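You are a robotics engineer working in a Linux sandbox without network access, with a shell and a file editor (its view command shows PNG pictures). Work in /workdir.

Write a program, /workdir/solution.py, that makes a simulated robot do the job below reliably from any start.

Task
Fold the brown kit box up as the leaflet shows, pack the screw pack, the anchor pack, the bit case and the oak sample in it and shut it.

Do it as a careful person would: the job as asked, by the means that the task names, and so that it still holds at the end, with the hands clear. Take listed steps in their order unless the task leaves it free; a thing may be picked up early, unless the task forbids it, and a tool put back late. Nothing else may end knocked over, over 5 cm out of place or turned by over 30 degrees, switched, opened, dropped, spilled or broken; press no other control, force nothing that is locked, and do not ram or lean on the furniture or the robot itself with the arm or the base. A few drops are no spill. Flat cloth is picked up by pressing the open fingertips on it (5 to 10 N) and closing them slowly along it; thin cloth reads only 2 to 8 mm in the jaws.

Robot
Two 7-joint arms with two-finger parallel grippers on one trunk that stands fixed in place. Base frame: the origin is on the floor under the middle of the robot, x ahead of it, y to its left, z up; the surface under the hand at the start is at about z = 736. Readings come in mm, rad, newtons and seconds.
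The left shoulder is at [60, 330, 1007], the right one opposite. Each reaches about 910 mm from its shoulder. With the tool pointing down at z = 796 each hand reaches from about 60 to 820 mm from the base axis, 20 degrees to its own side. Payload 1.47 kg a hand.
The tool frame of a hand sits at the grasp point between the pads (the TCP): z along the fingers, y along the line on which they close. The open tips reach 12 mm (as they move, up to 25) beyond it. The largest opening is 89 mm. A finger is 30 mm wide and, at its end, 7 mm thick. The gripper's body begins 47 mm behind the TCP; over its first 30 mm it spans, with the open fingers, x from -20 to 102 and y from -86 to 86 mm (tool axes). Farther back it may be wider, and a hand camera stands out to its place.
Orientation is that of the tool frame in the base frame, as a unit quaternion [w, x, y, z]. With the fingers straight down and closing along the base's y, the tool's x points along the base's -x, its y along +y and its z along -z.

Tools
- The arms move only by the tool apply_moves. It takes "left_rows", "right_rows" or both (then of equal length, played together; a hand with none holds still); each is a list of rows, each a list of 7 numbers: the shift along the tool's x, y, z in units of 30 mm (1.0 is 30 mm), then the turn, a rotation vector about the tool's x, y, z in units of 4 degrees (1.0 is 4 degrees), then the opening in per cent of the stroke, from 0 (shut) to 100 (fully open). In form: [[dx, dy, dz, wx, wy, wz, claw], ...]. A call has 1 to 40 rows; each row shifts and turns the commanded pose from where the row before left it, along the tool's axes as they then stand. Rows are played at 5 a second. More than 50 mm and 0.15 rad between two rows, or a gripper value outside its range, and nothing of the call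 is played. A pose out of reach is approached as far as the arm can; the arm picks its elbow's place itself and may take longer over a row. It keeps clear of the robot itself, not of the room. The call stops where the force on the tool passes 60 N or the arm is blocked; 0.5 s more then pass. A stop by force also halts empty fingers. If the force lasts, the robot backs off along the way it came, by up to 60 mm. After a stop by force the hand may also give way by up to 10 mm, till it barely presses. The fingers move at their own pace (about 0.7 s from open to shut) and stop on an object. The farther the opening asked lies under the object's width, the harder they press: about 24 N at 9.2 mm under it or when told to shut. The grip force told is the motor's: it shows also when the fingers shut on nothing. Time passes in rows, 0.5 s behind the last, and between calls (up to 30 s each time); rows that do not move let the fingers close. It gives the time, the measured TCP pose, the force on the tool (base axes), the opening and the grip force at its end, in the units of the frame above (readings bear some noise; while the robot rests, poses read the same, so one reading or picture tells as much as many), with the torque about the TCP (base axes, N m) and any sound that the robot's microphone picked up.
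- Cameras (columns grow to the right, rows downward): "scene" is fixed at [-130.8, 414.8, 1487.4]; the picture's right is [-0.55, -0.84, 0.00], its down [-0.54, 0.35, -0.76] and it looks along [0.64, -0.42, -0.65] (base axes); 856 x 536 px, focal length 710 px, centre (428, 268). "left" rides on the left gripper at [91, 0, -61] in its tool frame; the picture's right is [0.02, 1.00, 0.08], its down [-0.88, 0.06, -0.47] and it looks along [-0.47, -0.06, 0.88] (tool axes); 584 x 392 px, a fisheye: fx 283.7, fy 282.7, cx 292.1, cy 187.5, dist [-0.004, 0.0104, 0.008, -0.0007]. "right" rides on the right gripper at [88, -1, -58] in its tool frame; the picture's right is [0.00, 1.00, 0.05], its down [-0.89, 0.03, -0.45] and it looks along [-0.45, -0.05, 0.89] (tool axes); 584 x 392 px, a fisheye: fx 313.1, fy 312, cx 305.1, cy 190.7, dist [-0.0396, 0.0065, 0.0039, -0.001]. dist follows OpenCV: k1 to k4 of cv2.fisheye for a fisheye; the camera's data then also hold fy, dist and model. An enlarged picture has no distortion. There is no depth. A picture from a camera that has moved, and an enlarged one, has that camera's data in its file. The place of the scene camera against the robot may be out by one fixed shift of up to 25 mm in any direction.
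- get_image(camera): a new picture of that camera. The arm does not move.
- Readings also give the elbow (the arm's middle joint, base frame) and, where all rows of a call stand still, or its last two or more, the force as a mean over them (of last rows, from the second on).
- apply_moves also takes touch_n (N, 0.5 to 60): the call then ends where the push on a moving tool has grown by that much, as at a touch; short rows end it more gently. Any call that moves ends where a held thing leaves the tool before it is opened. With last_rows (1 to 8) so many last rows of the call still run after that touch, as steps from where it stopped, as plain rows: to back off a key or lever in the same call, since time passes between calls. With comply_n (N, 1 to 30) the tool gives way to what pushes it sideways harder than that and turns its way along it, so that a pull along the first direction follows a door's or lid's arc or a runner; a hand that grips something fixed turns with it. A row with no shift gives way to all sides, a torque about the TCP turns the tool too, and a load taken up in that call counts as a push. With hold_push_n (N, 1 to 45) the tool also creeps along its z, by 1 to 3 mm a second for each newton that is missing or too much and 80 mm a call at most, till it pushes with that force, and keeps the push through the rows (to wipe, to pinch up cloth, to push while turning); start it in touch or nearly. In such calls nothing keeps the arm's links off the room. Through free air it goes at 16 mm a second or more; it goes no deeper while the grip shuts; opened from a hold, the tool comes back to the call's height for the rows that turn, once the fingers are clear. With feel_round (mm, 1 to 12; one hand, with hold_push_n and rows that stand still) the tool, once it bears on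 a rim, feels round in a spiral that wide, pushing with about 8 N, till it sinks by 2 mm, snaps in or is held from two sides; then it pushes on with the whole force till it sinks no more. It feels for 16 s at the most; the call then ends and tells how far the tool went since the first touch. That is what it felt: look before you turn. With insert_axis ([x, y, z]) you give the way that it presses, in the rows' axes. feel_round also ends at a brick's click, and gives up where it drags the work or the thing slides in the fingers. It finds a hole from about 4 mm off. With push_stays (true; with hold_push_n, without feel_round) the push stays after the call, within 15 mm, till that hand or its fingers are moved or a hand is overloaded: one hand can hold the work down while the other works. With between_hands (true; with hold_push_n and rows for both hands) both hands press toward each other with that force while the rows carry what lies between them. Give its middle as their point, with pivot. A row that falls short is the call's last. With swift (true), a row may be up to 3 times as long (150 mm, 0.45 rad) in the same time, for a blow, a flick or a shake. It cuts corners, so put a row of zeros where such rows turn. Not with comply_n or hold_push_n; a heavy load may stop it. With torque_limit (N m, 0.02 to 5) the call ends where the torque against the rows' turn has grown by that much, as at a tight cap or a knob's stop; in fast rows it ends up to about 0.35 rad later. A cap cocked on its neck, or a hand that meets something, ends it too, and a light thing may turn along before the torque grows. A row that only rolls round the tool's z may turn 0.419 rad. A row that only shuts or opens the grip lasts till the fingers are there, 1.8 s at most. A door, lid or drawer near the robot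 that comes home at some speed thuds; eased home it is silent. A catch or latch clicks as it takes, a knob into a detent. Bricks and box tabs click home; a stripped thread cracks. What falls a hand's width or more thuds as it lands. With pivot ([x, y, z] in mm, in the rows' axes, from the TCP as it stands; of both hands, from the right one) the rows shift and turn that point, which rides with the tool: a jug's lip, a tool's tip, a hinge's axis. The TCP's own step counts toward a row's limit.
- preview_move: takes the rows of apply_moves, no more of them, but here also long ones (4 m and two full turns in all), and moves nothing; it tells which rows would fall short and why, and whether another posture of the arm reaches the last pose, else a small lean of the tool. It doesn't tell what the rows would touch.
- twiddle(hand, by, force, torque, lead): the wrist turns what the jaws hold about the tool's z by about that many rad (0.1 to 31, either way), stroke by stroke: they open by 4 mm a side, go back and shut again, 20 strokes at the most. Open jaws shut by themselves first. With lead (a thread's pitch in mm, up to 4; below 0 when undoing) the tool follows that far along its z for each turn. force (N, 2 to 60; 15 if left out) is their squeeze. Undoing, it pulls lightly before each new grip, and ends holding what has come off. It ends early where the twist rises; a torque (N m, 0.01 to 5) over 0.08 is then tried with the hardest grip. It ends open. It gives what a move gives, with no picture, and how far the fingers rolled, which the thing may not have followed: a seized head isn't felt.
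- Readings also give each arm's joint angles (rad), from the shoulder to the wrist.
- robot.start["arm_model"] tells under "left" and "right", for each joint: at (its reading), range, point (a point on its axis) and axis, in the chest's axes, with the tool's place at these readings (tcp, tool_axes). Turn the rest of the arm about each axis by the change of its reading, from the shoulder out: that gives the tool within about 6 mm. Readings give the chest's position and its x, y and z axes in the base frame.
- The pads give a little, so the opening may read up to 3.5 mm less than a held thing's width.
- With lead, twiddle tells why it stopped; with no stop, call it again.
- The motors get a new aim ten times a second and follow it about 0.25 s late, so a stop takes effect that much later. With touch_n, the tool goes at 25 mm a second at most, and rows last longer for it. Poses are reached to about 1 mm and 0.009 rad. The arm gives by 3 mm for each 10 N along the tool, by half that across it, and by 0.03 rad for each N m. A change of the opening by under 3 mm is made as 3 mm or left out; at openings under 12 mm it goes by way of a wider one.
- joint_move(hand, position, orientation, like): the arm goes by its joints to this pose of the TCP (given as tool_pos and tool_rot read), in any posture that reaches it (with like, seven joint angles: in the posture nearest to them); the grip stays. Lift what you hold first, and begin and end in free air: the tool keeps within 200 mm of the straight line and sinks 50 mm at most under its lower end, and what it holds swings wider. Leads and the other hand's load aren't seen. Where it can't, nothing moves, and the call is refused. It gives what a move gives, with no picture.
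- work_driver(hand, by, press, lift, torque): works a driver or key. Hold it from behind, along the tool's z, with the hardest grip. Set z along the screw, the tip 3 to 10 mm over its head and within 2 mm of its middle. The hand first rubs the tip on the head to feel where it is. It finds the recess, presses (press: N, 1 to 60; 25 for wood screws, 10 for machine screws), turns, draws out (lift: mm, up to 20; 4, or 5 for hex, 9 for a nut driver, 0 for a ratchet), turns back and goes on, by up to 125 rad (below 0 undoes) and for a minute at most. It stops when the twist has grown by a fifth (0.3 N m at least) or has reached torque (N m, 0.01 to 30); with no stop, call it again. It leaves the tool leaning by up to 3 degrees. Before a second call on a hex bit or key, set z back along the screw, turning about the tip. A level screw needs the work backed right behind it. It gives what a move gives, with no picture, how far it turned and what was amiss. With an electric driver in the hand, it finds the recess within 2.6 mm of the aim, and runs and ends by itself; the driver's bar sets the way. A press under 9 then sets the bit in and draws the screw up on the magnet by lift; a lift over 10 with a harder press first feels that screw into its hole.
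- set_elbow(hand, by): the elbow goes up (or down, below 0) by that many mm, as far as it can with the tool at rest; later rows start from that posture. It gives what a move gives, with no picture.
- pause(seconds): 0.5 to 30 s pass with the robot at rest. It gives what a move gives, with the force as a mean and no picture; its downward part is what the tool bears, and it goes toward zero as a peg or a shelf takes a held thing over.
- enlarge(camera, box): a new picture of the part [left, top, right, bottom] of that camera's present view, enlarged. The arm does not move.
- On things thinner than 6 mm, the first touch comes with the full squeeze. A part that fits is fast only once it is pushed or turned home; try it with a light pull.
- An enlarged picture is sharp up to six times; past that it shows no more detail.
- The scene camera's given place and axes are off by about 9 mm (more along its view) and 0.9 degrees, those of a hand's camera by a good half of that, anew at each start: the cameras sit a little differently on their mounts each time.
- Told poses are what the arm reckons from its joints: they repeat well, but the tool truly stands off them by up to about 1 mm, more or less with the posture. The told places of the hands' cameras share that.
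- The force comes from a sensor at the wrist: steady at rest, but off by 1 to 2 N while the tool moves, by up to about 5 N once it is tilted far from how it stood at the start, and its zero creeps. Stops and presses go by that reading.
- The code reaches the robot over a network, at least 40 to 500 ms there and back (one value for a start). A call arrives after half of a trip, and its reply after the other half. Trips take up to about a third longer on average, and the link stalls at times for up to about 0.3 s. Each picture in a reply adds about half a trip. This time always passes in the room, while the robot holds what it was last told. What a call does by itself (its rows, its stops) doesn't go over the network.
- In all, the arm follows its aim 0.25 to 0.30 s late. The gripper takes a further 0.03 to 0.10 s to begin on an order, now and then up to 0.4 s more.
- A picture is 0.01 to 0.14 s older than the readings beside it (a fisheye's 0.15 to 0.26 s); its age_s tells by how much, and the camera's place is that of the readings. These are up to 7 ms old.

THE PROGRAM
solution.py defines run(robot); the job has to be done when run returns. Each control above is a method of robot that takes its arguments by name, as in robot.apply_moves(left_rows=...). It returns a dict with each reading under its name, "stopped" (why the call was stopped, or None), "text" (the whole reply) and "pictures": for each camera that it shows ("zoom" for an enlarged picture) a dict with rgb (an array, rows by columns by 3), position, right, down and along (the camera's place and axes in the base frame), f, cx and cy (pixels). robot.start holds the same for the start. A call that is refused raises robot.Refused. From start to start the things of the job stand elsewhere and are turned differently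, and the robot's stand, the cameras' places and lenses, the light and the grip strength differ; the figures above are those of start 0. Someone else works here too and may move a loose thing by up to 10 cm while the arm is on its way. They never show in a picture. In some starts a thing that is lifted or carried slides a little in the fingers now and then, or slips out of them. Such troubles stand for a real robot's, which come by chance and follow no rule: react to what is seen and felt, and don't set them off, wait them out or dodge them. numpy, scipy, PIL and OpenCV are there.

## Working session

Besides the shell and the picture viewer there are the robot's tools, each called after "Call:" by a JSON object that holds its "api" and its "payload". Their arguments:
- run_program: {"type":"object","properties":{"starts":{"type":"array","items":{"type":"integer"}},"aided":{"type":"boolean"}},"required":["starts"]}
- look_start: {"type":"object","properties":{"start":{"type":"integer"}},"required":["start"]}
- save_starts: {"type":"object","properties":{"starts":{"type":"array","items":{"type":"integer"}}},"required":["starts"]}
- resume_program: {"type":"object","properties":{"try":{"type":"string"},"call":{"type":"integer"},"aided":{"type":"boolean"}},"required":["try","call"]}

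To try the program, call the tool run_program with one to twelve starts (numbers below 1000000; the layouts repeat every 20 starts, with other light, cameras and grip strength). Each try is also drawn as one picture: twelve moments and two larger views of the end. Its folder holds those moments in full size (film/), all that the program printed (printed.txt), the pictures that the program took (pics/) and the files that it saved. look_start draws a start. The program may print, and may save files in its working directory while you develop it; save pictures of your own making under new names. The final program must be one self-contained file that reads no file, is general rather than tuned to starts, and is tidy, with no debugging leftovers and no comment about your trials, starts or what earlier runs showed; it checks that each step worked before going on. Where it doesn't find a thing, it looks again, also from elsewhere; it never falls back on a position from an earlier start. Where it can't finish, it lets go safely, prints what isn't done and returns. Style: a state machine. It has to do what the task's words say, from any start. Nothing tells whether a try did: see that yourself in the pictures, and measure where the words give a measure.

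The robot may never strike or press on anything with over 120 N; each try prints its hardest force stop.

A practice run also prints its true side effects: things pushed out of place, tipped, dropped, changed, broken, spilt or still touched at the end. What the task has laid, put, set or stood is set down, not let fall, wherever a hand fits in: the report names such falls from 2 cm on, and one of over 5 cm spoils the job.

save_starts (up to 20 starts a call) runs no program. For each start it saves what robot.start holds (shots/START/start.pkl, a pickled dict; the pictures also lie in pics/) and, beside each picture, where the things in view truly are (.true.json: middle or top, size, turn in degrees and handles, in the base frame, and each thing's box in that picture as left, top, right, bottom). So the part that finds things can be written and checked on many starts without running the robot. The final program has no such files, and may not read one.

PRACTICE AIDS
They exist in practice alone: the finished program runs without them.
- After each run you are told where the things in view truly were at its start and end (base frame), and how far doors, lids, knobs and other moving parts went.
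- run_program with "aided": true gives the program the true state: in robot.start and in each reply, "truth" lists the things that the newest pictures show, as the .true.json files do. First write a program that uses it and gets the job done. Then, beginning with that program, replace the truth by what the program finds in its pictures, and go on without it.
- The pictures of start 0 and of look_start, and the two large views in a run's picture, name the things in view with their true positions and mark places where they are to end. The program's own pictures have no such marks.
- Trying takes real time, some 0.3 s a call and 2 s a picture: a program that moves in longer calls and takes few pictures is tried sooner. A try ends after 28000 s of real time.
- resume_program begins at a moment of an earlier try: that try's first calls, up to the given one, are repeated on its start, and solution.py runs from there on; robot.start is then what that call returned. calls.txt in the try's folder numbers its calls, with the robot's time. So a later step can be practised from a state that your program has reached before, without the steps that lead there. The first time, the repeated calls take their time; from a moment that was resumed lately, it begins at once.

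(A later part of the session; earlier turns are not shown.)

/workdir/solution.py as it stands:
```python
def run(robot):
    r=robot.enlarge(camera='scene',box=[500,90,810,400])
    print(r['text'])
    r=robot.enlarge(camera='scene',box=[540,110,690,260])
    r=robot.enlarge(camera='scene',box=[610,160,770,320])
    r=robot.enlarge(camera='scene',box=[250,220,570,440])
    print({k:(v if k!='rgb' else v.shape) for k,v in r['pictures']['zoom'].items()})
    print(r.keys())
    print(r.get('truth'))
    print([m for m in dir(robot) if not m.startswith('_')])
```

Call:
{"api": "run_program", "payload": {"starts": [5], "aided": true}}

```text
start 5: the program ran to its end; ended at 0 s after 4 calls; force stops 0; side effects: none; picture: runs/002_start5/film.png
truly, at the start (base frame, mm): brown kit box middle [469.0, -77.0, 743.0], turned 25.0 degrees; screw pack middle [498.0, -368.0, 751.0], turned -87.0 degrees; brown kit box inside top [468.0, -76.0, 744.0], turned 25.0 degrees; anchor pack middle [392.0, 409.0, 750.0], turned -83.0 degrees; bit case middle [636.0, -404.0, 749.0], turned -64.0 degrees; oak sample middle [581.0, 394.0, 750.0], turned -132.0 degrees; brown kit box right lid wing middle [493.0, 163.0, 743.0], turned to 0.0 degrees (shut 90.0, open 0.0); brown kit box right back ear middle [546.0, 74.0, 743.0], turned to 0.0 degrees (shut 90.0, open 0.0); brown kit box left front ear middle [394.0, -232.0, 743.0], turned to -0.0 degrees (shut 90.0, open 0.0); brown kit box front wall middle [513.0, -173.0, 743.0], turned to -0.0 degrees (shut 90.0, open 0.0); brown kit box left side middle [348.0, -133.0, 743.0], turned to 0.0 degrees (shut 90.0, open 0.0); brown kit box wall top middle [525.0, -198.0, 743.0], turned to -0.0 degrees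 (shut 90.0, open 0.0); brown kit box inner wall middle [536.0, -222.0, 743.0], turned to -0.0 degrees (shut 90.0, open 0.0); brown kit box right side middle [590.0, -21.0, 743.0], turned to 0.0 degrees (shut 90.0, open 0.0); brown kit box lid middle [383.0, 109.0, 743.0], turned to -0.0 degrees (shut 90.0, open 0.0); brown kit box left back ear middle [304.0, -38.0, 743.0], turned to 0.0 degrees (shut 90.0, open 0.0)
truly, at the end (base frame, mm): brown kit box middle [469.0, -77.0, 743.0], turned 25.0 degrees; screw pack middle [498.0, -368.0, 751.0], turned -87.0 degrees; brown kit box inside top [468.0, -76.0, 744.0], turned 25.0 degrees; anchor pack middle [392.0, 409.0, 750.0], turned -83.0 degrees; bit case middle [636.0, -404.0, 749.0], turned -64.0 degrees; oak sample middle [581.0, 394.0, 750.0], turned -132.0 degrees; brown kit box right lid wing middle [493.0, 163.0, 743.0], turned to 0.0 degrees (shut 90.0, open 0.0); brown kit box right back ear middle [546.0, 74.0, 743.0], turned to 0.0 degrees (shut 90.0, open 0.0); brown kit box left front ear middle [394.0, -232.0, 743.0], turned to -0.0 degrees (shut 90.0, open 0.0); brown kit box front wall middle [513.0, -173.0, 743.0], turned to -0.0 degrees (shut 90.0, open 0.0); brown kit box left side middle [348.0, -133.0, 743.0], turned to 0.0 degrees (shut 90.0, open 0.0); brown kit box wall top middle [525.0, -198.0, 743.0], turned to -0.0 degrees (shut 90.0, open 0.0); brown kit box inner wall middle [536.0, -222.0, 743.0], turned to -0.0 degrees (shut 90.0, open 0.0); brown kit box right side middle [590.0, -21.0, 743.0], turned to 0.0 degrees (shut 90.0, open 0.0); brown kit box lid middle [383.0, 109.0, 743.0], turned to -0.0 degrees (shut 90.0, open 0.0); brown kit box left back ear middle [304.0, -38.0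, 743.0], turned to 0.0 degrees (shut 90.0, open 0.0)
truly, parts that move: brown kit box right lid wing turns from 90 (shut) to 0 (open) degrees: 0 at the start, 0 to 0 on the way, 0 at the end; brown kit box right back ear turns from 90 (shut) to 0 (open) degrees: 0 at the start, 0 to 0 on the way, 0 at the end; brown kit box left front ear turns from 90 (shut) to 0 (open) degrees: -0 at the start, -0 to -0 on the way, -0 at the end; brown kit box front wall turns from 90 (shut) to 0 (open) degrees: -0 at the start, -0 to -0 on the way, -0 at the end; brown kit box left side turns from 90 (shut) to 0 (open) degrees: 0 at the start, 0 to 0 on the way, 0 at the end; brown kit box wall top turns from 90 (shut) to 0 (open) degrees: -0 at the start, -0 to -0 on the way, -0 at the end; brown kit box inner wall turns from 90 (shut) to 0 (open) degrees: -0 at the start, -0 to -0 on the way, -0 at the end; brown kit box right side turns from 90 (shut) to 0 (open) degrees: 0 at the start, 0 to 0 on the way, 0 at the end
chor pack', 'centre': [392.0, 409.0, 750.0], 'size': [70.0, 46.0, 17.0], 'yaw': -83.0, 'tilt': 0, 'foot_top_z': [741.0, 758.0]}, {'name': 'bit case', 'centre': [636.0, -404.0, 749.0], 'size': [107.0, 27.0, 16.0], 'yaw': -64.0, 'tilt': 0, 'foot_top_z': [741.0, 757.0]}, {'name': 'oak sample', 'centre': [581.0, 394.0, 750.0], 'size': [70.0, 44.0, 18.0], 'yaw': -132.0, 'tilt': 0, 'foot_top_z': [741.0, 759.0]}, {'name': 'brown kit box right lid wing', 'centre': [493.0, 163.0, 743.0], 'handles': [[500.0, 180.0, 743.0]], 'moves': 'turns', 'axis': [0.42, -0.91, 0.0], 'pivot': [478.0, 153.0, 743.0], 'now': 0.0, 'shut_open': [90.0, 0.0]}, {'name': 'brown kit box right back ear', 'centre': [546.0, 74.0, 743.0], 'handles': [[533.0, 90.0, 743.0]], 'moves': 'turns', 'axis':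 [0.91, 0.42, 0.0], 'pivot': [558.0, 49.0, 743.0], 'now': 0.0, 'shut_open': [90.0, 0.0]}, {'name': 'brown kit box left front ear', 'centre': [394.0, -232.0, 743.0], 'handles': [[413.0, -250.0, 743.0]], 'moves': 'turns', 'axis': [-0.91, -0.42, 0.0], 'pivot': [380.0, -204.0, 743.0], 'now': -0.0, 'shut_open': [90.0, 0.0]}, {'name': 'brown kit box front wall', 'centre': [513.0, -173.0, 743.0], 'moves': 'turns', 'axis': [-0.91, -0.42, 0.0], 'pivot': [503.0, -151.0, 743.0], 'now': -0.0, 'shut_open': [90.0, 0.0]}, {'name': 'brown kit box left side', 'centre': [348.0, -133.0, 743.0], 'moves': 'turns', 'axis': [-0.42, 0.91, 0.0], 'pivot': [370.0, -123.0, 743.0], 'now': 0.0, 'shut_open': [90.0, 0.0]}, {'name': 'brown kit box wall top', 'centre': [525.0, -198.0, 743.0], 'moves': 'turns', 'axis': [-0.91, -0.42, 0.0], 'pivot': [523.0, -194.0, 743.0], 'now': -0.0, 'shut_open': [90.0, 0.0]}, {'name': 'brown kit box inner wall', 'centre': [536.0, -222.0, 743.0], 'handles': [[542.0, -236.0, 743.0]], 'moves': 'turns', 'axis': [-0.91, -0.42, 0.0], 'pivot': [526.0, -201.0, 743.0], 'now': -0.0, 'shut_open': [90.0, 0.0]}, {'name': 'brown kit box right side', 'centre': [590.0, -21.0, 743.0], 'moves': 'turns', 'axis': [0.42, -0.91, 0.0], 'pivot': [568.0, -31.0, 743.0], 'now': 0.0, 'shut_open': [90.0, 0.0]}, {'name': 'brown kit box lid', 'centre': [383.0, 109.0, 743.0], 'moves': 'turns', 'axis': [0.91, 0.42, 0.0], 'pivot': [415.0, 40.0, 743.0], 'now': -0.0, 'shut_open': [90.0, 0.0]}, {'name': 'brown kit box left back ear', 'centre': [304.0, -38.0, 743.0], 'handles': [[304.0, -16.0, 743.0]], 'moves': 'turns', 'axis': [0.91, 0.42, 0.0], 'pivot': [315.0, -63.0, 743.0], 'now': 0.0, 'shut_open': [90.0, 0.0]}]
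['Refused', 'start']
```

```bash
cd /workdir && ls -R runs/002_start5 && cat runs/002_start5/calls.txt && head -c 1500 runs/002_start5/printed.txt
```

```text
runs/002_start5:
calls.txt
film
film.png
pics
printed.txt
solution.py

runs/002_start5/film:
00_0s.png
01_0s.png
02_0s.png
03_0s.png
04_0s.png
05_0s.png
06_0s.png
07_0s.png
08_0s.png
09_0s.png
10_0s.png
11_0s.png

runs/002_start5/pics:
000_left.json
000_left.png
000_right.json
000_right.png
000_scene.json
000_scene.png
001_zoom.json
001_zoom.png
002_zoom.json
002_zoom.png
003_zoom.json
003_zoom.png
004_zoom.json
004_zoom.png
1 0.1 s enlarge
2 0.2 s enlarge
3 0.3 s enlarge
4 0.4 s enlarge
1.73 times; it has an f, cx and cy of its own
{'position': array([ 277.5, -824.7, 1364.8]), 'right': array([ 0.965 , -0.2624,  0.    ]), 'down': array([-0.145 , -0.5331, -0.8336]), 'along': array([ 0.2187,  0.8043, -0.5524]), 'f': 1542.0, 'cx': 471.9, 'cy': 116.9, 'age_s': 0.038, 'rgb': (536, 856, 3)}
dict_keys(['stopped', 'text', '2.44 times; it has an f, cx and cy of its own', 'truth', 'pictures'])
[{'name': 'brown kit box', 'centre': [469.0, -77.0, 743.0], 'size': [218.0, 162.0, 3.0], 'yaw': 25.0, 'tilt': 0, 'foot_top_z': [741.0, 744.0]}, {'name': 'screw pack', 'centre': [498.0, -368.0, 751.0], 'size': [83.0, 53.0, 19.0], 'yaw': -87.0, 'tilt': 0, 'foot_top_z': [741.0, 760.0]}, {'name': 'brown kit box inside', 'top': [468.0, -76.0, 744.0], 'size': [191.0, 125.0], 'yaw': 25.0}, {'name': 'anchor pack', 'centre': [392.0, 409.0, 750.0], 'size': [70.0, 46.0, 17.0], 'yaw': -83.0, 'tilt': 0, 'foot_top_z': [741.0, 758.0]}, {'name': 'bit case', 'centre': [636.0, -404.0, 749.0], 'size': [107.0, 27.0, 16.0], 'yaw': -64.0, 'tilt': 0, 'foot_top_z': [741.0, 757.0]}, {'name': 'oak sample', 'centre': [581.0, 394.0, 750.0], 'size': [70.0, 44.0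, 18.0], 'yaw': -132.0, 'tilt': 0, 'foot_top_z': [741.0, 759.0]}, {'name': 'brown kit box right lid wing', 'centre': [493.0, 163.0, 743.0], 'handles': [[500.0, 180.0, 743.0]], 'moves': 'turns', 'axis': [0.42, -0.91, 0.0], 'pivot': [478.0, 153.0, 743.0], 'now': 0.0, 'shut_open': [90.0, 0.0]}, {'name': 'brown kit box right back ear', 'centre': [546.0, 74
```

View /workdir/runs/002_start5/pics/001_zoom.png

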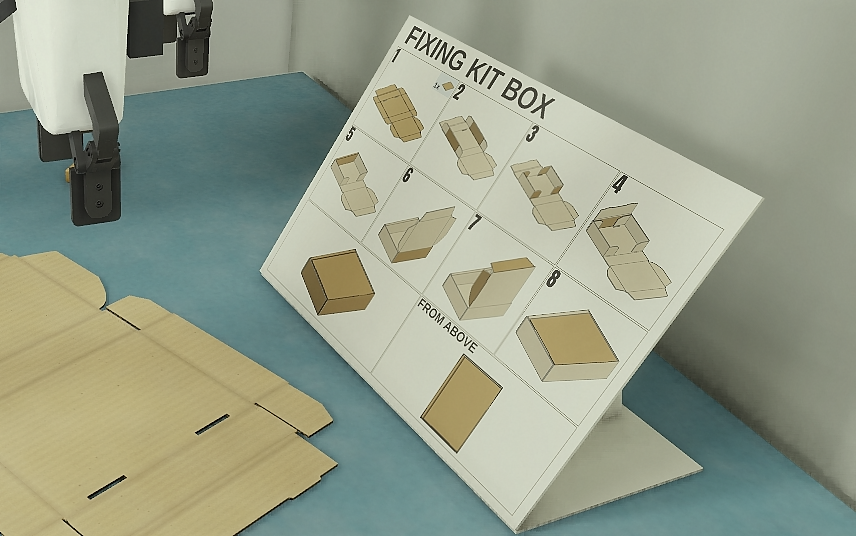

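View /workdir/runs/002_start5/pics/002_zoom.png

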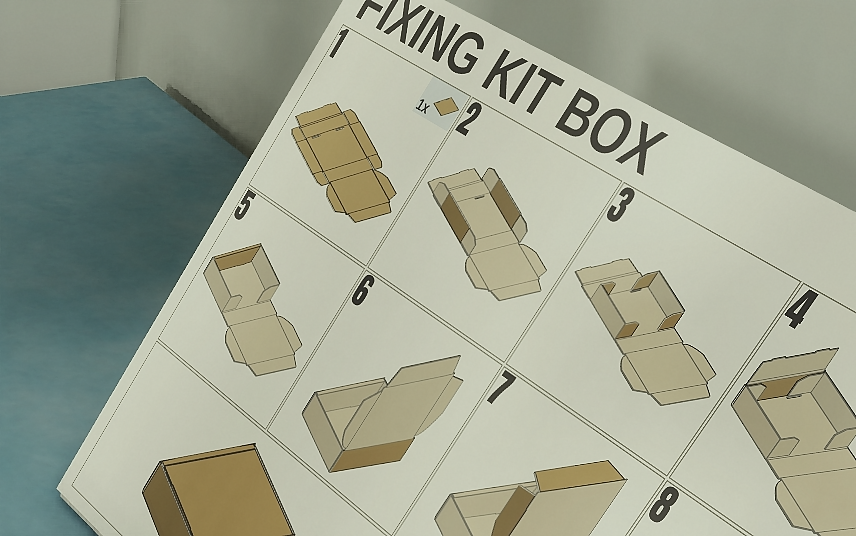

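View /workdir/runs/002_start5/pics/003_zoom.png

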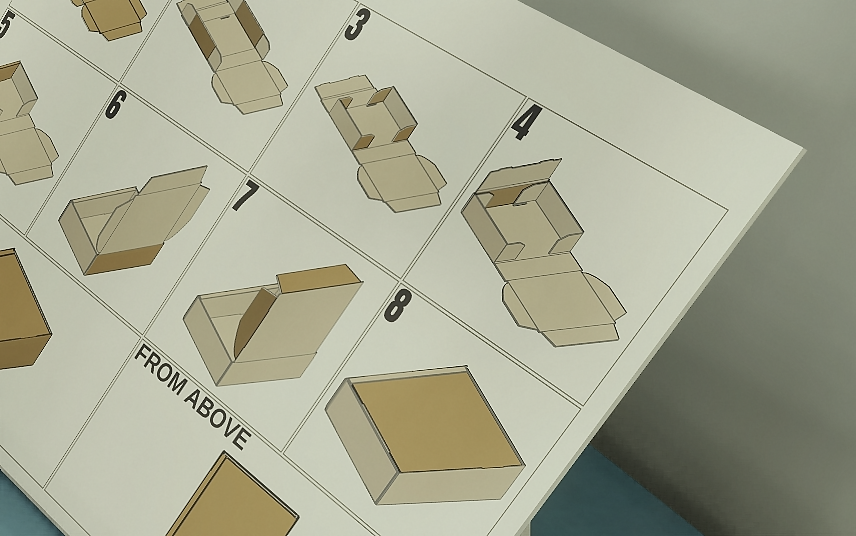

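View /workdir/runs/002_start5/pics/004_zoom.png

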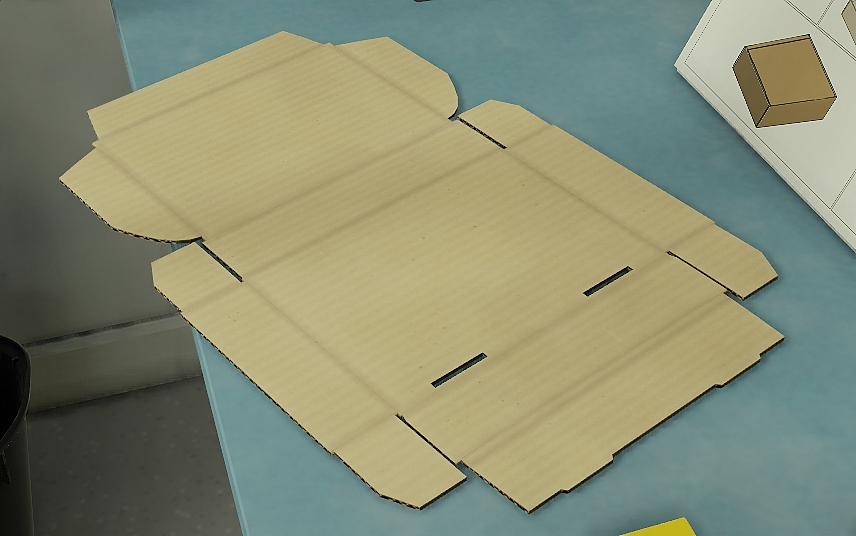

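```bash
cd /workdir && cat > dev/geo.py <<'E'
import json,pickle,numpy as np
def truth(s):
    T={}
    for c in ['scene','left','right']:
        for t in json.load(open(f'/workdir/shots/{s}/pics/000_{c}.true.json'))['things']: T[t['name']]=t
    return T
if __name__=='__main__':
  names=set()
  for s in range(20): names|=set(truth(s))
  print(names)
  for s in range(20):
    T=truth(s); b=T['brown kit box']; a=np.radians(b['yaw']); R=np.array([[np.cos(a),np.sin(a)],[-np.sin(a),np.cos(a)]])
    f=lambda p:np.round(R@(np.array(p[:2])-b['centre'][:2])).astype(int).tolist()
    if s in (0,3,4,5,6,12,13,16):
        print(s,b['size'],'; '.join(f"{n[14:]} c{f(t['centre'])} p{f(t['pivot'])}" for n,t in sorted(T.items()) if 'pivot' in t))
  print(truth(16)['leaflet'])
E
python3 dev/geo.py
```

```text
{'brown kit box inner wall', 'brown kit box lid', 'brown kit box left lid wing', 'brown kit box wall top', 'brown kit box front wall', 'bit case', 'brown kit box left back ear', 'anchor pack', 'leaflet', 'oak sample', 'screw pack', 'brown kit box right front ear', 'brown kit box inside', 'brown kit box right side', 'brown kit box', 'brown kit box lid flap', 'brown kit box right back ear', 'brown kit box right lid wing', 'brown kit box back wall', 'brown kit box left front ear', 'brown kit box left side'}
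0 [212.0, 158.0, 3.0] back wall c[0, 106] p[0, 79]; front wall c[0, -106] p[0, -79]; inner wall c[-1, -166] p[-2, -139]; left front ear c[-134, -105] p[-135, -75]; left side c[-134, 1] p[-107, 1]; right back ear c[133, 104] p[134, 74]; right front ear c[132, -107] p[133, -77]; right side c[133, 0] p[106, 0]; wall top c[-1, -136] p[-1, -132]
3 [208.0, 168.0, 3.0] back wall c[-1, 107] p[-1, 84]; front wall c[0, -107] p[-1, -85]; inner wall c[-1, -158] p[0, -136]; left front ear c[-127, -111] p[-128, -81]; left side c[-127, -1] p[-104, 0]; right back ear c[126, 106] p[126, 80]; right front ear c[126, -111] p[126, -81]; right lid wing c[116, 210] p[99, 207]; right side c[126, 0] p[103, 0]; wall top c[-1, -133] p[-1, -129]
4 [197.0, 149.0, 3.0] back wall c[1, 99] p[1, 74]; front wall c[0, -99] p[0, -75]; inner wall c[-1, -155] p[-1, -131]; left back ear c[-123, 100] p[-123, 72]; left front ear c[-124, -100] p[-125, -71]; left lid wing c[-112, 197] p[-93, 194]; left side c[-123, 0] p[-99, 0]; lid c[1, 193] p[1, 123]; lid flap c[2, 282] p[2, 262]; wall top c[-1, -127] p[0, -124]
5 [218.0, 162.0, 3.0] front wall c[-1, -106] p[0, -81]; inner wall c[-1, -160] p[-1, -136]; left back ear c[-133, 105] p[-134, 78]; left front ear c[-133, -109] p[-134, -77]; left side c[-133, 0] p[-109, 0]; lid c[1, 205] p[1, 129]; right back ear c[134, 104] p[134, 77]; right lid wing c[123, 207] p[105, 205]; right side c[133, 0] p[109, 0]; wall top c[0, -133] p[-1, -129]
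6 [222.0, 146.0, 3.0] back wall c[1, 98] p[1, 74]; front wall c[0, -98] p[0, -73]; inner wall c[-1, -151] p[0, -128]; left back ear c[-134, 98] p[-136, 71]; left lid wing c[-123, 194] p[-106, 191]; lid c[2, 190] p[1, 122]; lid flap c[2, 278] p[2, 258]; right front ear c[135, -102] p[137, -71]; right side c[136, -1] p[112, -1]; wall top c[0, -125] p[-1, -122]
12 [222.0, 141.0, 3.0] back wall c[-1, 95] p[-1, 71]; front wall c[0, -95] p[0, -70]; inner wall c[1, -148] p[1, -125]; left front ear c[-135, -100] p[-136, -68]; left side c[-135, -1] p[-112, -1]; lid c[-2, 183] p[-1, 119]; lid flap c[-2, 269] p[-2, 249]; right back ear c[134, 95] p[134, 68]; right lid wing c[123, 188] p[105, 186]; wall top c[1, -122] p[1, -119]
13 [195.0, 169.0, 3.0] back wall c[0, 112] p[0, 84]; inner wall c[-1, -169] p[0, -144]; left back ear c[-124, 111] p[-125, 82]; lid c[0, 217] p[-1, 137]; lid flap c[-1, 318] p[-1, 296]; right back ear c[123, 111] p[124, 81]; right front ear c[123, -109] p[124, -80]; right lid wing c[113, 220] p[92, 217]; right side c[124, 0] p[97, 1]; wall top c[-1, -140] p[0, -137]
16 [221.0, 152.0, 3.0] back wall c[-1, 102] p[0, 76]; inner wall c[0, -161] p[0, -136]; left back ear c[-137, 101] p[-138, 73]; left lid wing c[-127, 203] p[-106, 200]; left side c[-137, 0] p[-111, -1]; lid c[-1, 200] p[0, 129]; lid flap c[-1, 293] p[-1, 270]; right lid wing c[125, 203] p[106, 200]; wall top c[0, -132] p[0, -129]
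{'name': 'leaflet', 'centre': [739.0, 119.0, 882.0], 'size': [420.0, 193.0, 265.0], 'yaw': -78.0, 'tilt': 0, 'foot_top_z': [750.0, 1015.0], 'box': [286, 216, 625, 483]}
```

```bash
cd /workdir && cat > dev/lib0.py <<'E'
import numpy as np, time
from scipy.spatial.transform import Rotation as Rot, Slerp
np.set_printoptions(precision=1, suppress=True, linewidth=200)
Z=np.array([0,0,1.])
def unit(v):
    v=np.asarray(v,float); return v/np.linalg.norm(v)
def qmat(q): return Rot.from_quat([q[1],q[2],q[3],q[0]]).as_matrix()
def rot(axis,deg): return Rot.from_rotvec(unit(axis)*np.radians(deg)).as_matrix()
def frame(z,x):
    z=unit(z); x=np.asarray(x,float); x=unit(x-z*(x@z)); return np.c_[x,np.cross(z,x),z]
class Rig:
    def __init__(s,robot):
        s.robot=robot; s.T={}; s.r={}; s.take(robot.start)
        if 'left_tool_pos' not in s.r: s.take(robot.pause(seconds=0.5))
        s.cmd={h:s.pose(h) for h in ('left','right')}
        s.claw={h:min(100,max(0,s.r[h+'_gripper_width']/0.888)) for h in ('left','right')}
        for h in s.claw:
            if s.claw[h]<2: s.claw[h]=0
    def take(s,r):
        s.r.update({k:v for k,v in r.items()}); s.last=r
        for t in r.get('truth') or []: s.T[t['name'].replace('brown kit box','').strip() or 'box']=t
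        return r
    def pose(s,h): return np.array(s.r[h+'_tool_pos'],float),qmat(s.r[h+'_tool_rot'])
    def force(s,h): return np.array(s.r[h+'_force'])
    def sync(s,h): s.cmd[h]=s.pose(h)
    def rows(s,h,way,step=20,turn=7):
        p,R=s.cmd[h]; c=s.claw[h]; out=[]
        for w in way:
            p1=np.asarray(w[0],float) if w[0] is not None else p; R1=w[1] if len(w)>1 and w[1] is not None else R; c1=w[2] if len(w)>2 and w[2] is not None else c
            st=w[3] if len(w)>3 else step
            rv=Rot.from_matrix(R.T@R1).as_rotvec()
            n=max(1,int(np.ceil(max(np.linalg.norm(p1-p)/st,np.degrees(np.linalg.norm(rv))/turn)-1e-6)))
            for i in range(n):
                Ri=R@Rot.from_rotvec(rv*i/n).as_matrix()
                out.append([*(Ri.T@(p1-p)/n/30),*(np.degrees(rv)/n/4),float(c+(c1-c)*(i+1)/n)])
            p,R,c=p1,R1,c1
        return [[float(x) for x in r] for r in out],(p,R),c
    def go(s,h,*way,step=20,turn=7,**kw):
        rows,end,c=s.rows(h,way,step,turn)
        for i in range(0,len(rows),40):
            r=s.take(s.robot.apply_moves(**{h+'_rows':rows[i:i+40]},**kw))
            if r['stopped']: break
        s.claw[h]=c
        if r['stopped']:
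            print('  stopped',h,r['stopped']); s.sync(h)
        else: s.cmd[h]=end
        return r
    def jm(s,h,p,R,like=None):
        q=Rot.from_matrix(R).as_quat()
        kw={} if like is None else {'like':[float(x) for x in like]}
        r=s.take(s.robot.joint_move(hand=h,position=[float(x) for x in p],orientation=[float(q[3]),*map(float,q[:3])],**kw)); s.sync(h); return r
    def pic(s,c='scene'): return s.take(s.robot.get_image(camera=c))
    def zoom(s,P,half=150,c='scene'):
        k=s.robot.start['pictures'].get('scene') if c=='scene' and 'scene' in s.robot.start.get('pictures',{}) else s.pic(c)['pictures'][c]
        if c=='scene': s.robot.start.setdefault('pictures',{})['scene']=k
        d=np.asarray(P)-k['position']; x,y,z=d@k['right'],d@k['down'],d@k['along']
        if 'dist' in k:
            r=np.hypot(x,y); th=np.arctan2(r,z); u,v=k['cx']+k['f']*th*x/r,k['cy']+k['f']*th*y/r
        else: u,v=k['cx']+k['f']*x/z,k['cy']+k['f']*y/z
        a=k['f']*half/np.linalg.norm(d); Hh,Ww=k['rgb'].shape[:2]
        return s.take(s.robot.enlarge(camera=c,box=[int(max(0,u-a*1.5)),int(max(0,v-a)),int(min(Ww,u+a*1.5)),int(min(Hh,v+a))]))
    def boxframe(s):
        b=s.T['box']; ax=[t for n,t in s.T.items() if n in('front wall','back wall')]
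        R=rot(Z,b['yaw']); return np.array([*b['centre'][:2],b['foot_top_z'][0]]),R
    def ang(s,*names):
        now={t['name'].replace('brown kit box','').strip():t['now'] for t in s.last.get('truth') or [] if 'now' in t}
        return ' '.join(f"{''.join(w[0] for w in n.split()) if n!='lid' else n}={a:.0f}" for n,a in sorted(now.items()) if (n in names if names else abs(a)>0.5))
E
cat > dev/e1.py <<'E'
def run(robot):
    g=Rig(robot)
    O,B=g.boxframe(); print(O,g.T['box'])
    D=frame(-Z,[-1,0,0])
    t=time.time()
    r=g.go('left',([450,150,900],D,0)); print(r['text'],r.keys(),list(r['pictures']),len(r.get('truth') or []),time.time()-t)
    g.zoom([450,150,930],90)
    g.go('left',(None,frame(-Z,[0,1,0]))); print(g.pose('left'),g.r['left_joint angles'])
    g.zoom([450,150,930],90)
    g.go('left',(None,D,100),(None,),(None,),(None,))
    g.zoom([450,150,930],90)
    g.go('left',(None,D,0))
    g.go('left',([600,330,O[2]+45],D,0))
    r=g.go('left',([600,330,O[2]+10],),step=2,touch_n=2); print(r['text'])
    r=g.go('left',(None,),(None,),(None,)); print(g.pose('left')[0],g.force('left'))
    for i in range(3):
        r=g.go('left',(g.cmd['left'][0]-Z,),(None,),(None,)); print(g.cmd['left'][0],g.pose('left')[0],g.force('left'))
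    r=g.go('left',(g.cmd['left'][0]+Z*30,)); print(g.cmd['left'][0],g.pose('left')[0],g.force('left'))
    print(robot.preview_move(left_rows=[[-30,0,0,0,0,0,0]]))
E
cat > dev/mk <<'E'
#!/bin/bash
cd /workdir; cat "$@" > solution.py; python3 -m py_compile solution.py
E
chmod +x dev/mk; dev/mk dev/lib0.py dev/e1.py; sed -i "s/^    t=time.time()/    g.go('right',([400,-500,1000],D)); t=time.time()/" solution.py
```

```text
(no output)
```

Call:
{"api": "run_program", "payload": {"starts": [16], "aided": true}}

```text
start 16: the program ran to its end; ended at 30 s after 16 calls; force stops 0; side effects: none; picture: runs/003_start16/film.png
truly, at the start (base frame, mm): brown kit box middle [414.0, 149.0, 751.0], turned 174.0 degrees; screw pack middle [674.0, -204.0, 758.0], turned 66.0 degrees; brown kit box inside top [414.0, 147.0, 753.0], turned 174.0 degrees; anchor pack middle [637.0, 389.0, 759.0], turned 37.0 degrees; bit case middle [465.0, -331.0, 758.0], turned -6.0 degrees; oak sample middle [522.0, 517.0, 759.0], turned 113.0 degrees; brown kit box left lid wing middle [519.0, -66.0, 751.0], turned to 0.0 degrees (shut 90.0, open 0.0); brown kit box lid middle [394.0, -50.0, 751.0], turned to 0.0 degrees (shut 90.0, open 0.0); brown kit box left back ear middle [540.0, 34.0, 751.0], turned to 0.0 degrees (shut 90.0, open 0.0); brown kit box lid flap middle [384.0, -142.0, 751.0], turned to 0.0 degrees (shut 90.0, open 0.0); brown kit box back wall middle [404.0, 47.0, 751.0], turned to -0.0 degrees (shut 90.0, open 0.0); brown kit box inner wall middle [431.0, 309.0, 751.0], turned to -0.0 degrees (shut 90.0, open 0.0); brown kit box left side middle [550.0, 135.0, 751.0], turned to 0.0 degrees (shut 90.0, open 0.0); brown kit box wall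 top middle [428.0, 280.0, 751.0], turned to -0.0 degrees (shut 90.0, open 0.0); leaflet middle [739.0, 119.0, 882.0], turned -78.0 degrees; brown kit box right lid wing middle [268.0, -40.0, 751.0], turned to 0.0 degrees (shut 90.0, open 0.0)
truly, at the end (base frame, mm): brown kit box middle [414.0, 149.0, 751.0], turned 174.0 degrees; screw pack middle [674.0, -204.0, 758.0], turned 66.0 degrees; brown kit box inside top [414.0, 147.0, 753.0], turned 174.0 degrees; anchor pack middle [730.0, 399.0, 759.0], turned 35.0 degrees; bit case middle [465.0, -331.0, 758.0], turned -6.0 degrees; oak sample middle [522.0, 517.0, 759.0], turned 113.0 degrees; brown kit box left front ear middle [561.0, 239.0, 751.0], turned to -0.0 degrees (shut 90.0, open 0.0); brown kit box inner wall middle [431.0, 309.0, 751.0], turned to -0.0 degrees (shut 90.0, open 0.0); brown kit box wall top middle [428.0, 280.0, 751.0], turned to -0.0 degrees (shut 90.0, open 0.0); brown kit box front wall middle [425.0, 251.0, 751.0], turned to -0.0 degrees (shut 90.0, open 0.0); brown kit box left side middle [550.0, 135.0, 751.0], turned to 0.0 degrees (shut 90.0, open 0.0); leaflet middle [739.0, 119.0, 882.0], turned -78.0 degrees; brown kit box left back ear middle [540.0, 34.0, 751.0], turned to 0.0 degrees (shut 90.0, open 0.0); brown kit box right front ear middle [289.0, 267.0, 751.0], turned to -0.0 degrees (shut 90.0, open 0.0); brown kit box back wall middle [404.0, 47.0, 751.0], turned to -0.0 degrees (shut 90.0, open 0.0); brown kit box right side middle [278.0, 163.0, 751.0], turned to 0.0 degrees (shut 90.0, open 0.0)
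truly, parts that move: brown kit box left lid wing turns from 90 (shut) to 0 (open) degrees: 0 at the start, 0 to 0 on the way, 0 at the end; brown kit box lid turns from 90 (shut) to 0 (open) degrees: 0 at the start, 0 to 0 on the way, 0 at the end; brown kit box left back ear turns from 90 (shut) to 0 (open) degrees: 0 at the start, 0 to 0 on the way, 0 at the end; brown kit box lid flap turns from 90 (shut) to 0 (open) degrees: 0 at the start, 0 to 0 on the way, 0 at the end; brown kit box back wall turns from 90 (shut) to 0 (open) degrees: -0 at the start, -0 to -0 on the way, -0 at the end; brown kit box inner wall turns from 90 (shut) to 0 (open) degrees: -0 at the start, -0 to -0 on the way, -0 at the end; brown kit box left side turns from 90 (shut) to 0 (open) degrees: 0 at the start, 0 to 0 on the way, 0 at the end; brown kit box wall top turns from 90 (shut) to 0 (open) degrees: -0 at the start, -0 to -0 on the way, -0 at the end
': 'brown kit box inside', 'top': [414.0, 147.0, 753.0], 'size': [194.0, 115.0], 'yaw': 174.0}, {'name': 'anchor pack', 'centre': [730.0, 399.0, 759.0], 'size': [61.0, 41.0, 18.0], 'yaw': 35.0, 'tilt': 0, 'foot_top_z': [750.0, 767.0]}, {'name': 'bit case', 'centre': [465.0, -331.0, 758.0], 'size': [117.0, 29.0, 17.0], 'yaw': -6.0, 'tilt': 0, 'foot_top_z': [750.0, 767.0]}, {'name': 'oak sample', 'centre': [522.0, 517.0, 759.0], 'size': [70.0, 44.0, 18.0], 'yaw': 113.0, 'tilt': 0, 'foot_top_z': [750.0, 768.0]}, {'name': 'brown kit box left front ear', 'centre': [561.0, 239.0, 751.0], 'handles': [[552.0, 264.0, 751.0]], 'moves': 'turns', 'axis': [0.99, -0.1, 0.0], 'pivot': [559.0, 207.0, 751.0], 'now': -0.0, 'shut_open': [90.0, 0.0]}, {'name': 'brown kit box inner wall', 'centre': [431.0, 309.0, 751.0], 'handles': [[432.0, 327.0, 751.0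]], 'moves': 'turns', 'axis': [0.99, -0.1, 0.0], 'pivot': [428.0, 284.0, 751.0], 'now': -0.0, 'shut_open': [90.0, 0.0]}, {'name': 'brown kit box wall top', 'centre': [428.0, 280.0, 751.0], 'moves': 'turns', 'axis': [0.99, -0.1, 0.0], 'pivot': [427.0, 277.0, 751.0], 'now': -0.0, 'shut_open': [90.0, 0.0]}, {'name': 'brown kit box front wall', 'centre': [425.0, 251.0, 751.0], 'moves': 'turns', 'axis': [0.99, -0.1, 0.0], 'pivot': [422.0, 225.0, 751.0], 'now': -0.0, 'shut_open': [90.0, 0.0]}, {'name': 'brown kit box left side', 'centre': [550.0, 135.0, 751.0], 'moves': 'turns', 'axis': [-0.1, -0.99, 0.0], 'pivot': [524.0, 138.0, 751.0], 'now': 0.0, 'shut_open': [90.0, 0.0]}, {'name': 'leaflet', 'centre': [739.0, 119.0, 882.0], 'size': [420.0, 193.0, 265.0], 'yaw': -78.0, 'tilt': 0, 'foot_top_z': [750.0, 1015.0]}, {'name': 'brown kit box left back ear', 'centre': [540.0, 34.0, 751.0], 'handles': [[527.0, 12.0, 751.0]], 'moves': 'turns', 'axis': [-0.99, 0.1, 0.0], 'pivot': [544.0, 62.0, 751.0], 'now': 0.0, 'shut_open': [90.0, 0.0]}, {'name': 'brown kit box right front ear', 'centre': [289.0, 267.0, 751.0], 'handles': [[296.0, 290.0, 751.0]], 'moves': 'turns', 'axis': [0.99, -0.1, 0.0], 'pivot': [285.0, 236.0, 751.0], 'now': -0.0, 'shut_open': [90.0, 0.0]}, {'name': 'brown kit box back wall', 'centre': [404.0, 47.0, 751.0], 'moves': 'turns', 'axis': [-0.99, 0.1, 0.0], 'pivot': [406.0, 73.0, 751.0], 'now': -0.0, 'shut_open': [90.0, 0.0]}, {'name': 'brown kit box right side', 'centre': [278.0, 163.0, 751.0], 'moves': 'turns', 'axis': [0.1, 0.99, 0.0], 'pivot': [304.0, 160.0, 751.0], 'now': 0.0, 'shut_open': [90.0, 0.0]}], 'pictures': {}}
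```

```bash
cd /workdir && cut -c1-400 runs/003_start16/printed.txt | grep -v "^right\|^chest"; cat runs/003_start16/calls.txt | tr '\n' ';'; ls runs/003_start16/pics; cat > dev/mont.py <<'E'
import sys
from PIL import Image, ImageDraw
out,cols,w,*fs=sys.argv[1:]; cols=int(cols); w=int(w)
ims=[Image.open(f).convert('RGB') for f in fs]
h=max(int(i.height*w/i.width) for i in ims)
M=Image.new('RGB',(cols*w,h*((len(ims)+cols-1)//cols)))
for k,i in enumerate(ims):
    j=i.resize((w,int(i.height*w/i.width)),Image.LANCZOS); ImageDraw.Draw(j).text((3,3),fs[k].split('/')[-1][:-4],fill=(255,0,0)); M.paste(j,((k%cols)*w,(k//cols)*h))
M.save(out)
E
python3 dev/mont.py dev/v.png 2 800 runs/003_start16/pics/*zoom.png
```

```text
[414. 149. 750.] {'name': 'brown kit box', 'centre': [414.0, 149.0, 751.0], 'size': [221.0, 152.0, 3.0], 'yaw': 174.0, 'tilt': 0, 'foot_top_z': [750.0, 753.0]}
time_s: 8.9
left_tool_pos: [450.3, 150.7, 900.0]
left_tool_rot: [0.001, -0.003, 1.0, 0.002]
left_force: [0.0, 0.1, 0.1]
left_torque: [-0.02, -0.01, 0.0]
left_gripper_width: 0.0
left_gripper_force: 18.2
left_joint angles: [-1.178, -0.756, 1.426, 2.238, 0.817, 1.187, 2.964]
left_elbow: [32.9, 129.9, 1225.1]
left joints allow a turn about the tool's z of: [6.283, -0.175]
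(array([450.2, 150.4, 899.7]), array([[ 0.,  1., -0.],
       [ 1.,  0.,  0.],
       [ 0., -0., -1.]])) [-1.058, -0.361, 1.422, 2.279, 0.44, 0.969, 1.665]
  stopped left stopped in row 13 (left hand): the force on the tool changed by as much as was asked; the commanded pose now lies on the row's line, as far along as the tool got
time_s: 24.0
left_tool_pos: [598.9, 330.7, 774.1]
left_tool_rot: [0.001, -0.003, 1.0, 0.0]
left_force: [0.1, 0.3, 0.6]
left_torque: [-0.01, 0.02, -0.01]
left_gripper_width: 0.0
left_gripper_force: 17.4
left_joint angles: [-2.192, -0.937, 2.019, 1.887, 1.014, 1.028, 2.517]
left_elbow: [243.9, 154.1, 1162.0]
left joints allow a turn about the tool's z of: [6.109, -0.524]
stopped in row 13 (left hand): the force on the tool changed by as much as was asked; the commanded pose now lies on the row's line, as far along as the tool got
[598.9 330.6 774.1] [-0.1  0.2  0.4]
[598.9 330.7 773.1] [598.9 330.6 774.1] [-0.5 -0.2  2.8]
[598.9 330.7 772.1] [598.9 330.6 774.1] [-1.4 -0.3  4.7]
[598.9 330.7 771.1] [598.9 330.6 774.1] [-2.5 -0.5  6.6]
[598.9 330.7 801.1] [598.6 330.5 801.3] [0.2 0.1 0.2]
{'stopped': None, 'text': 'left hand would fall short: row 1 (row 1: joint 1, 7 at its end (1 is at the shoulder); short by 716.0 mm and 0.0 rad; no clear posture reaches the last pose from here)', 'left hand would fall short': 'row 1 (row 1: joint 1, 7 at its end (1 is at the shoulder); short by 716.0 mm and 0.0 rad; no clear posture reaches the last pose from here)', 'truth': [{'name': 'brown ki
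1 5.1 s apply_moves;2 8.9 s apply_moves;3 9.0 s enlarge;4 12.2 s apply_moves;5 12.3 s enlarge;6 16.1 s apply_moves;7 16.2 s enlarge;8 17.6 s apply_moves;9 20.8 s apply_moves;10 24.0 s apply_moves;11 25.2 s apply_moves;12 26.4 s apply_moves;13 27.6 s apply_moves;14 28.8 s apply_moves;15 29.9 s apply_moves;16 30.0 s preview_move;000_left.json
000_left.png
000_right.json
000_right.png
000_scene.json
000_scene.png
004_zoom.json
004_zoom.png
007_zoom.json
007_zoom.png
009_zoom.json
009_zoom.png
```

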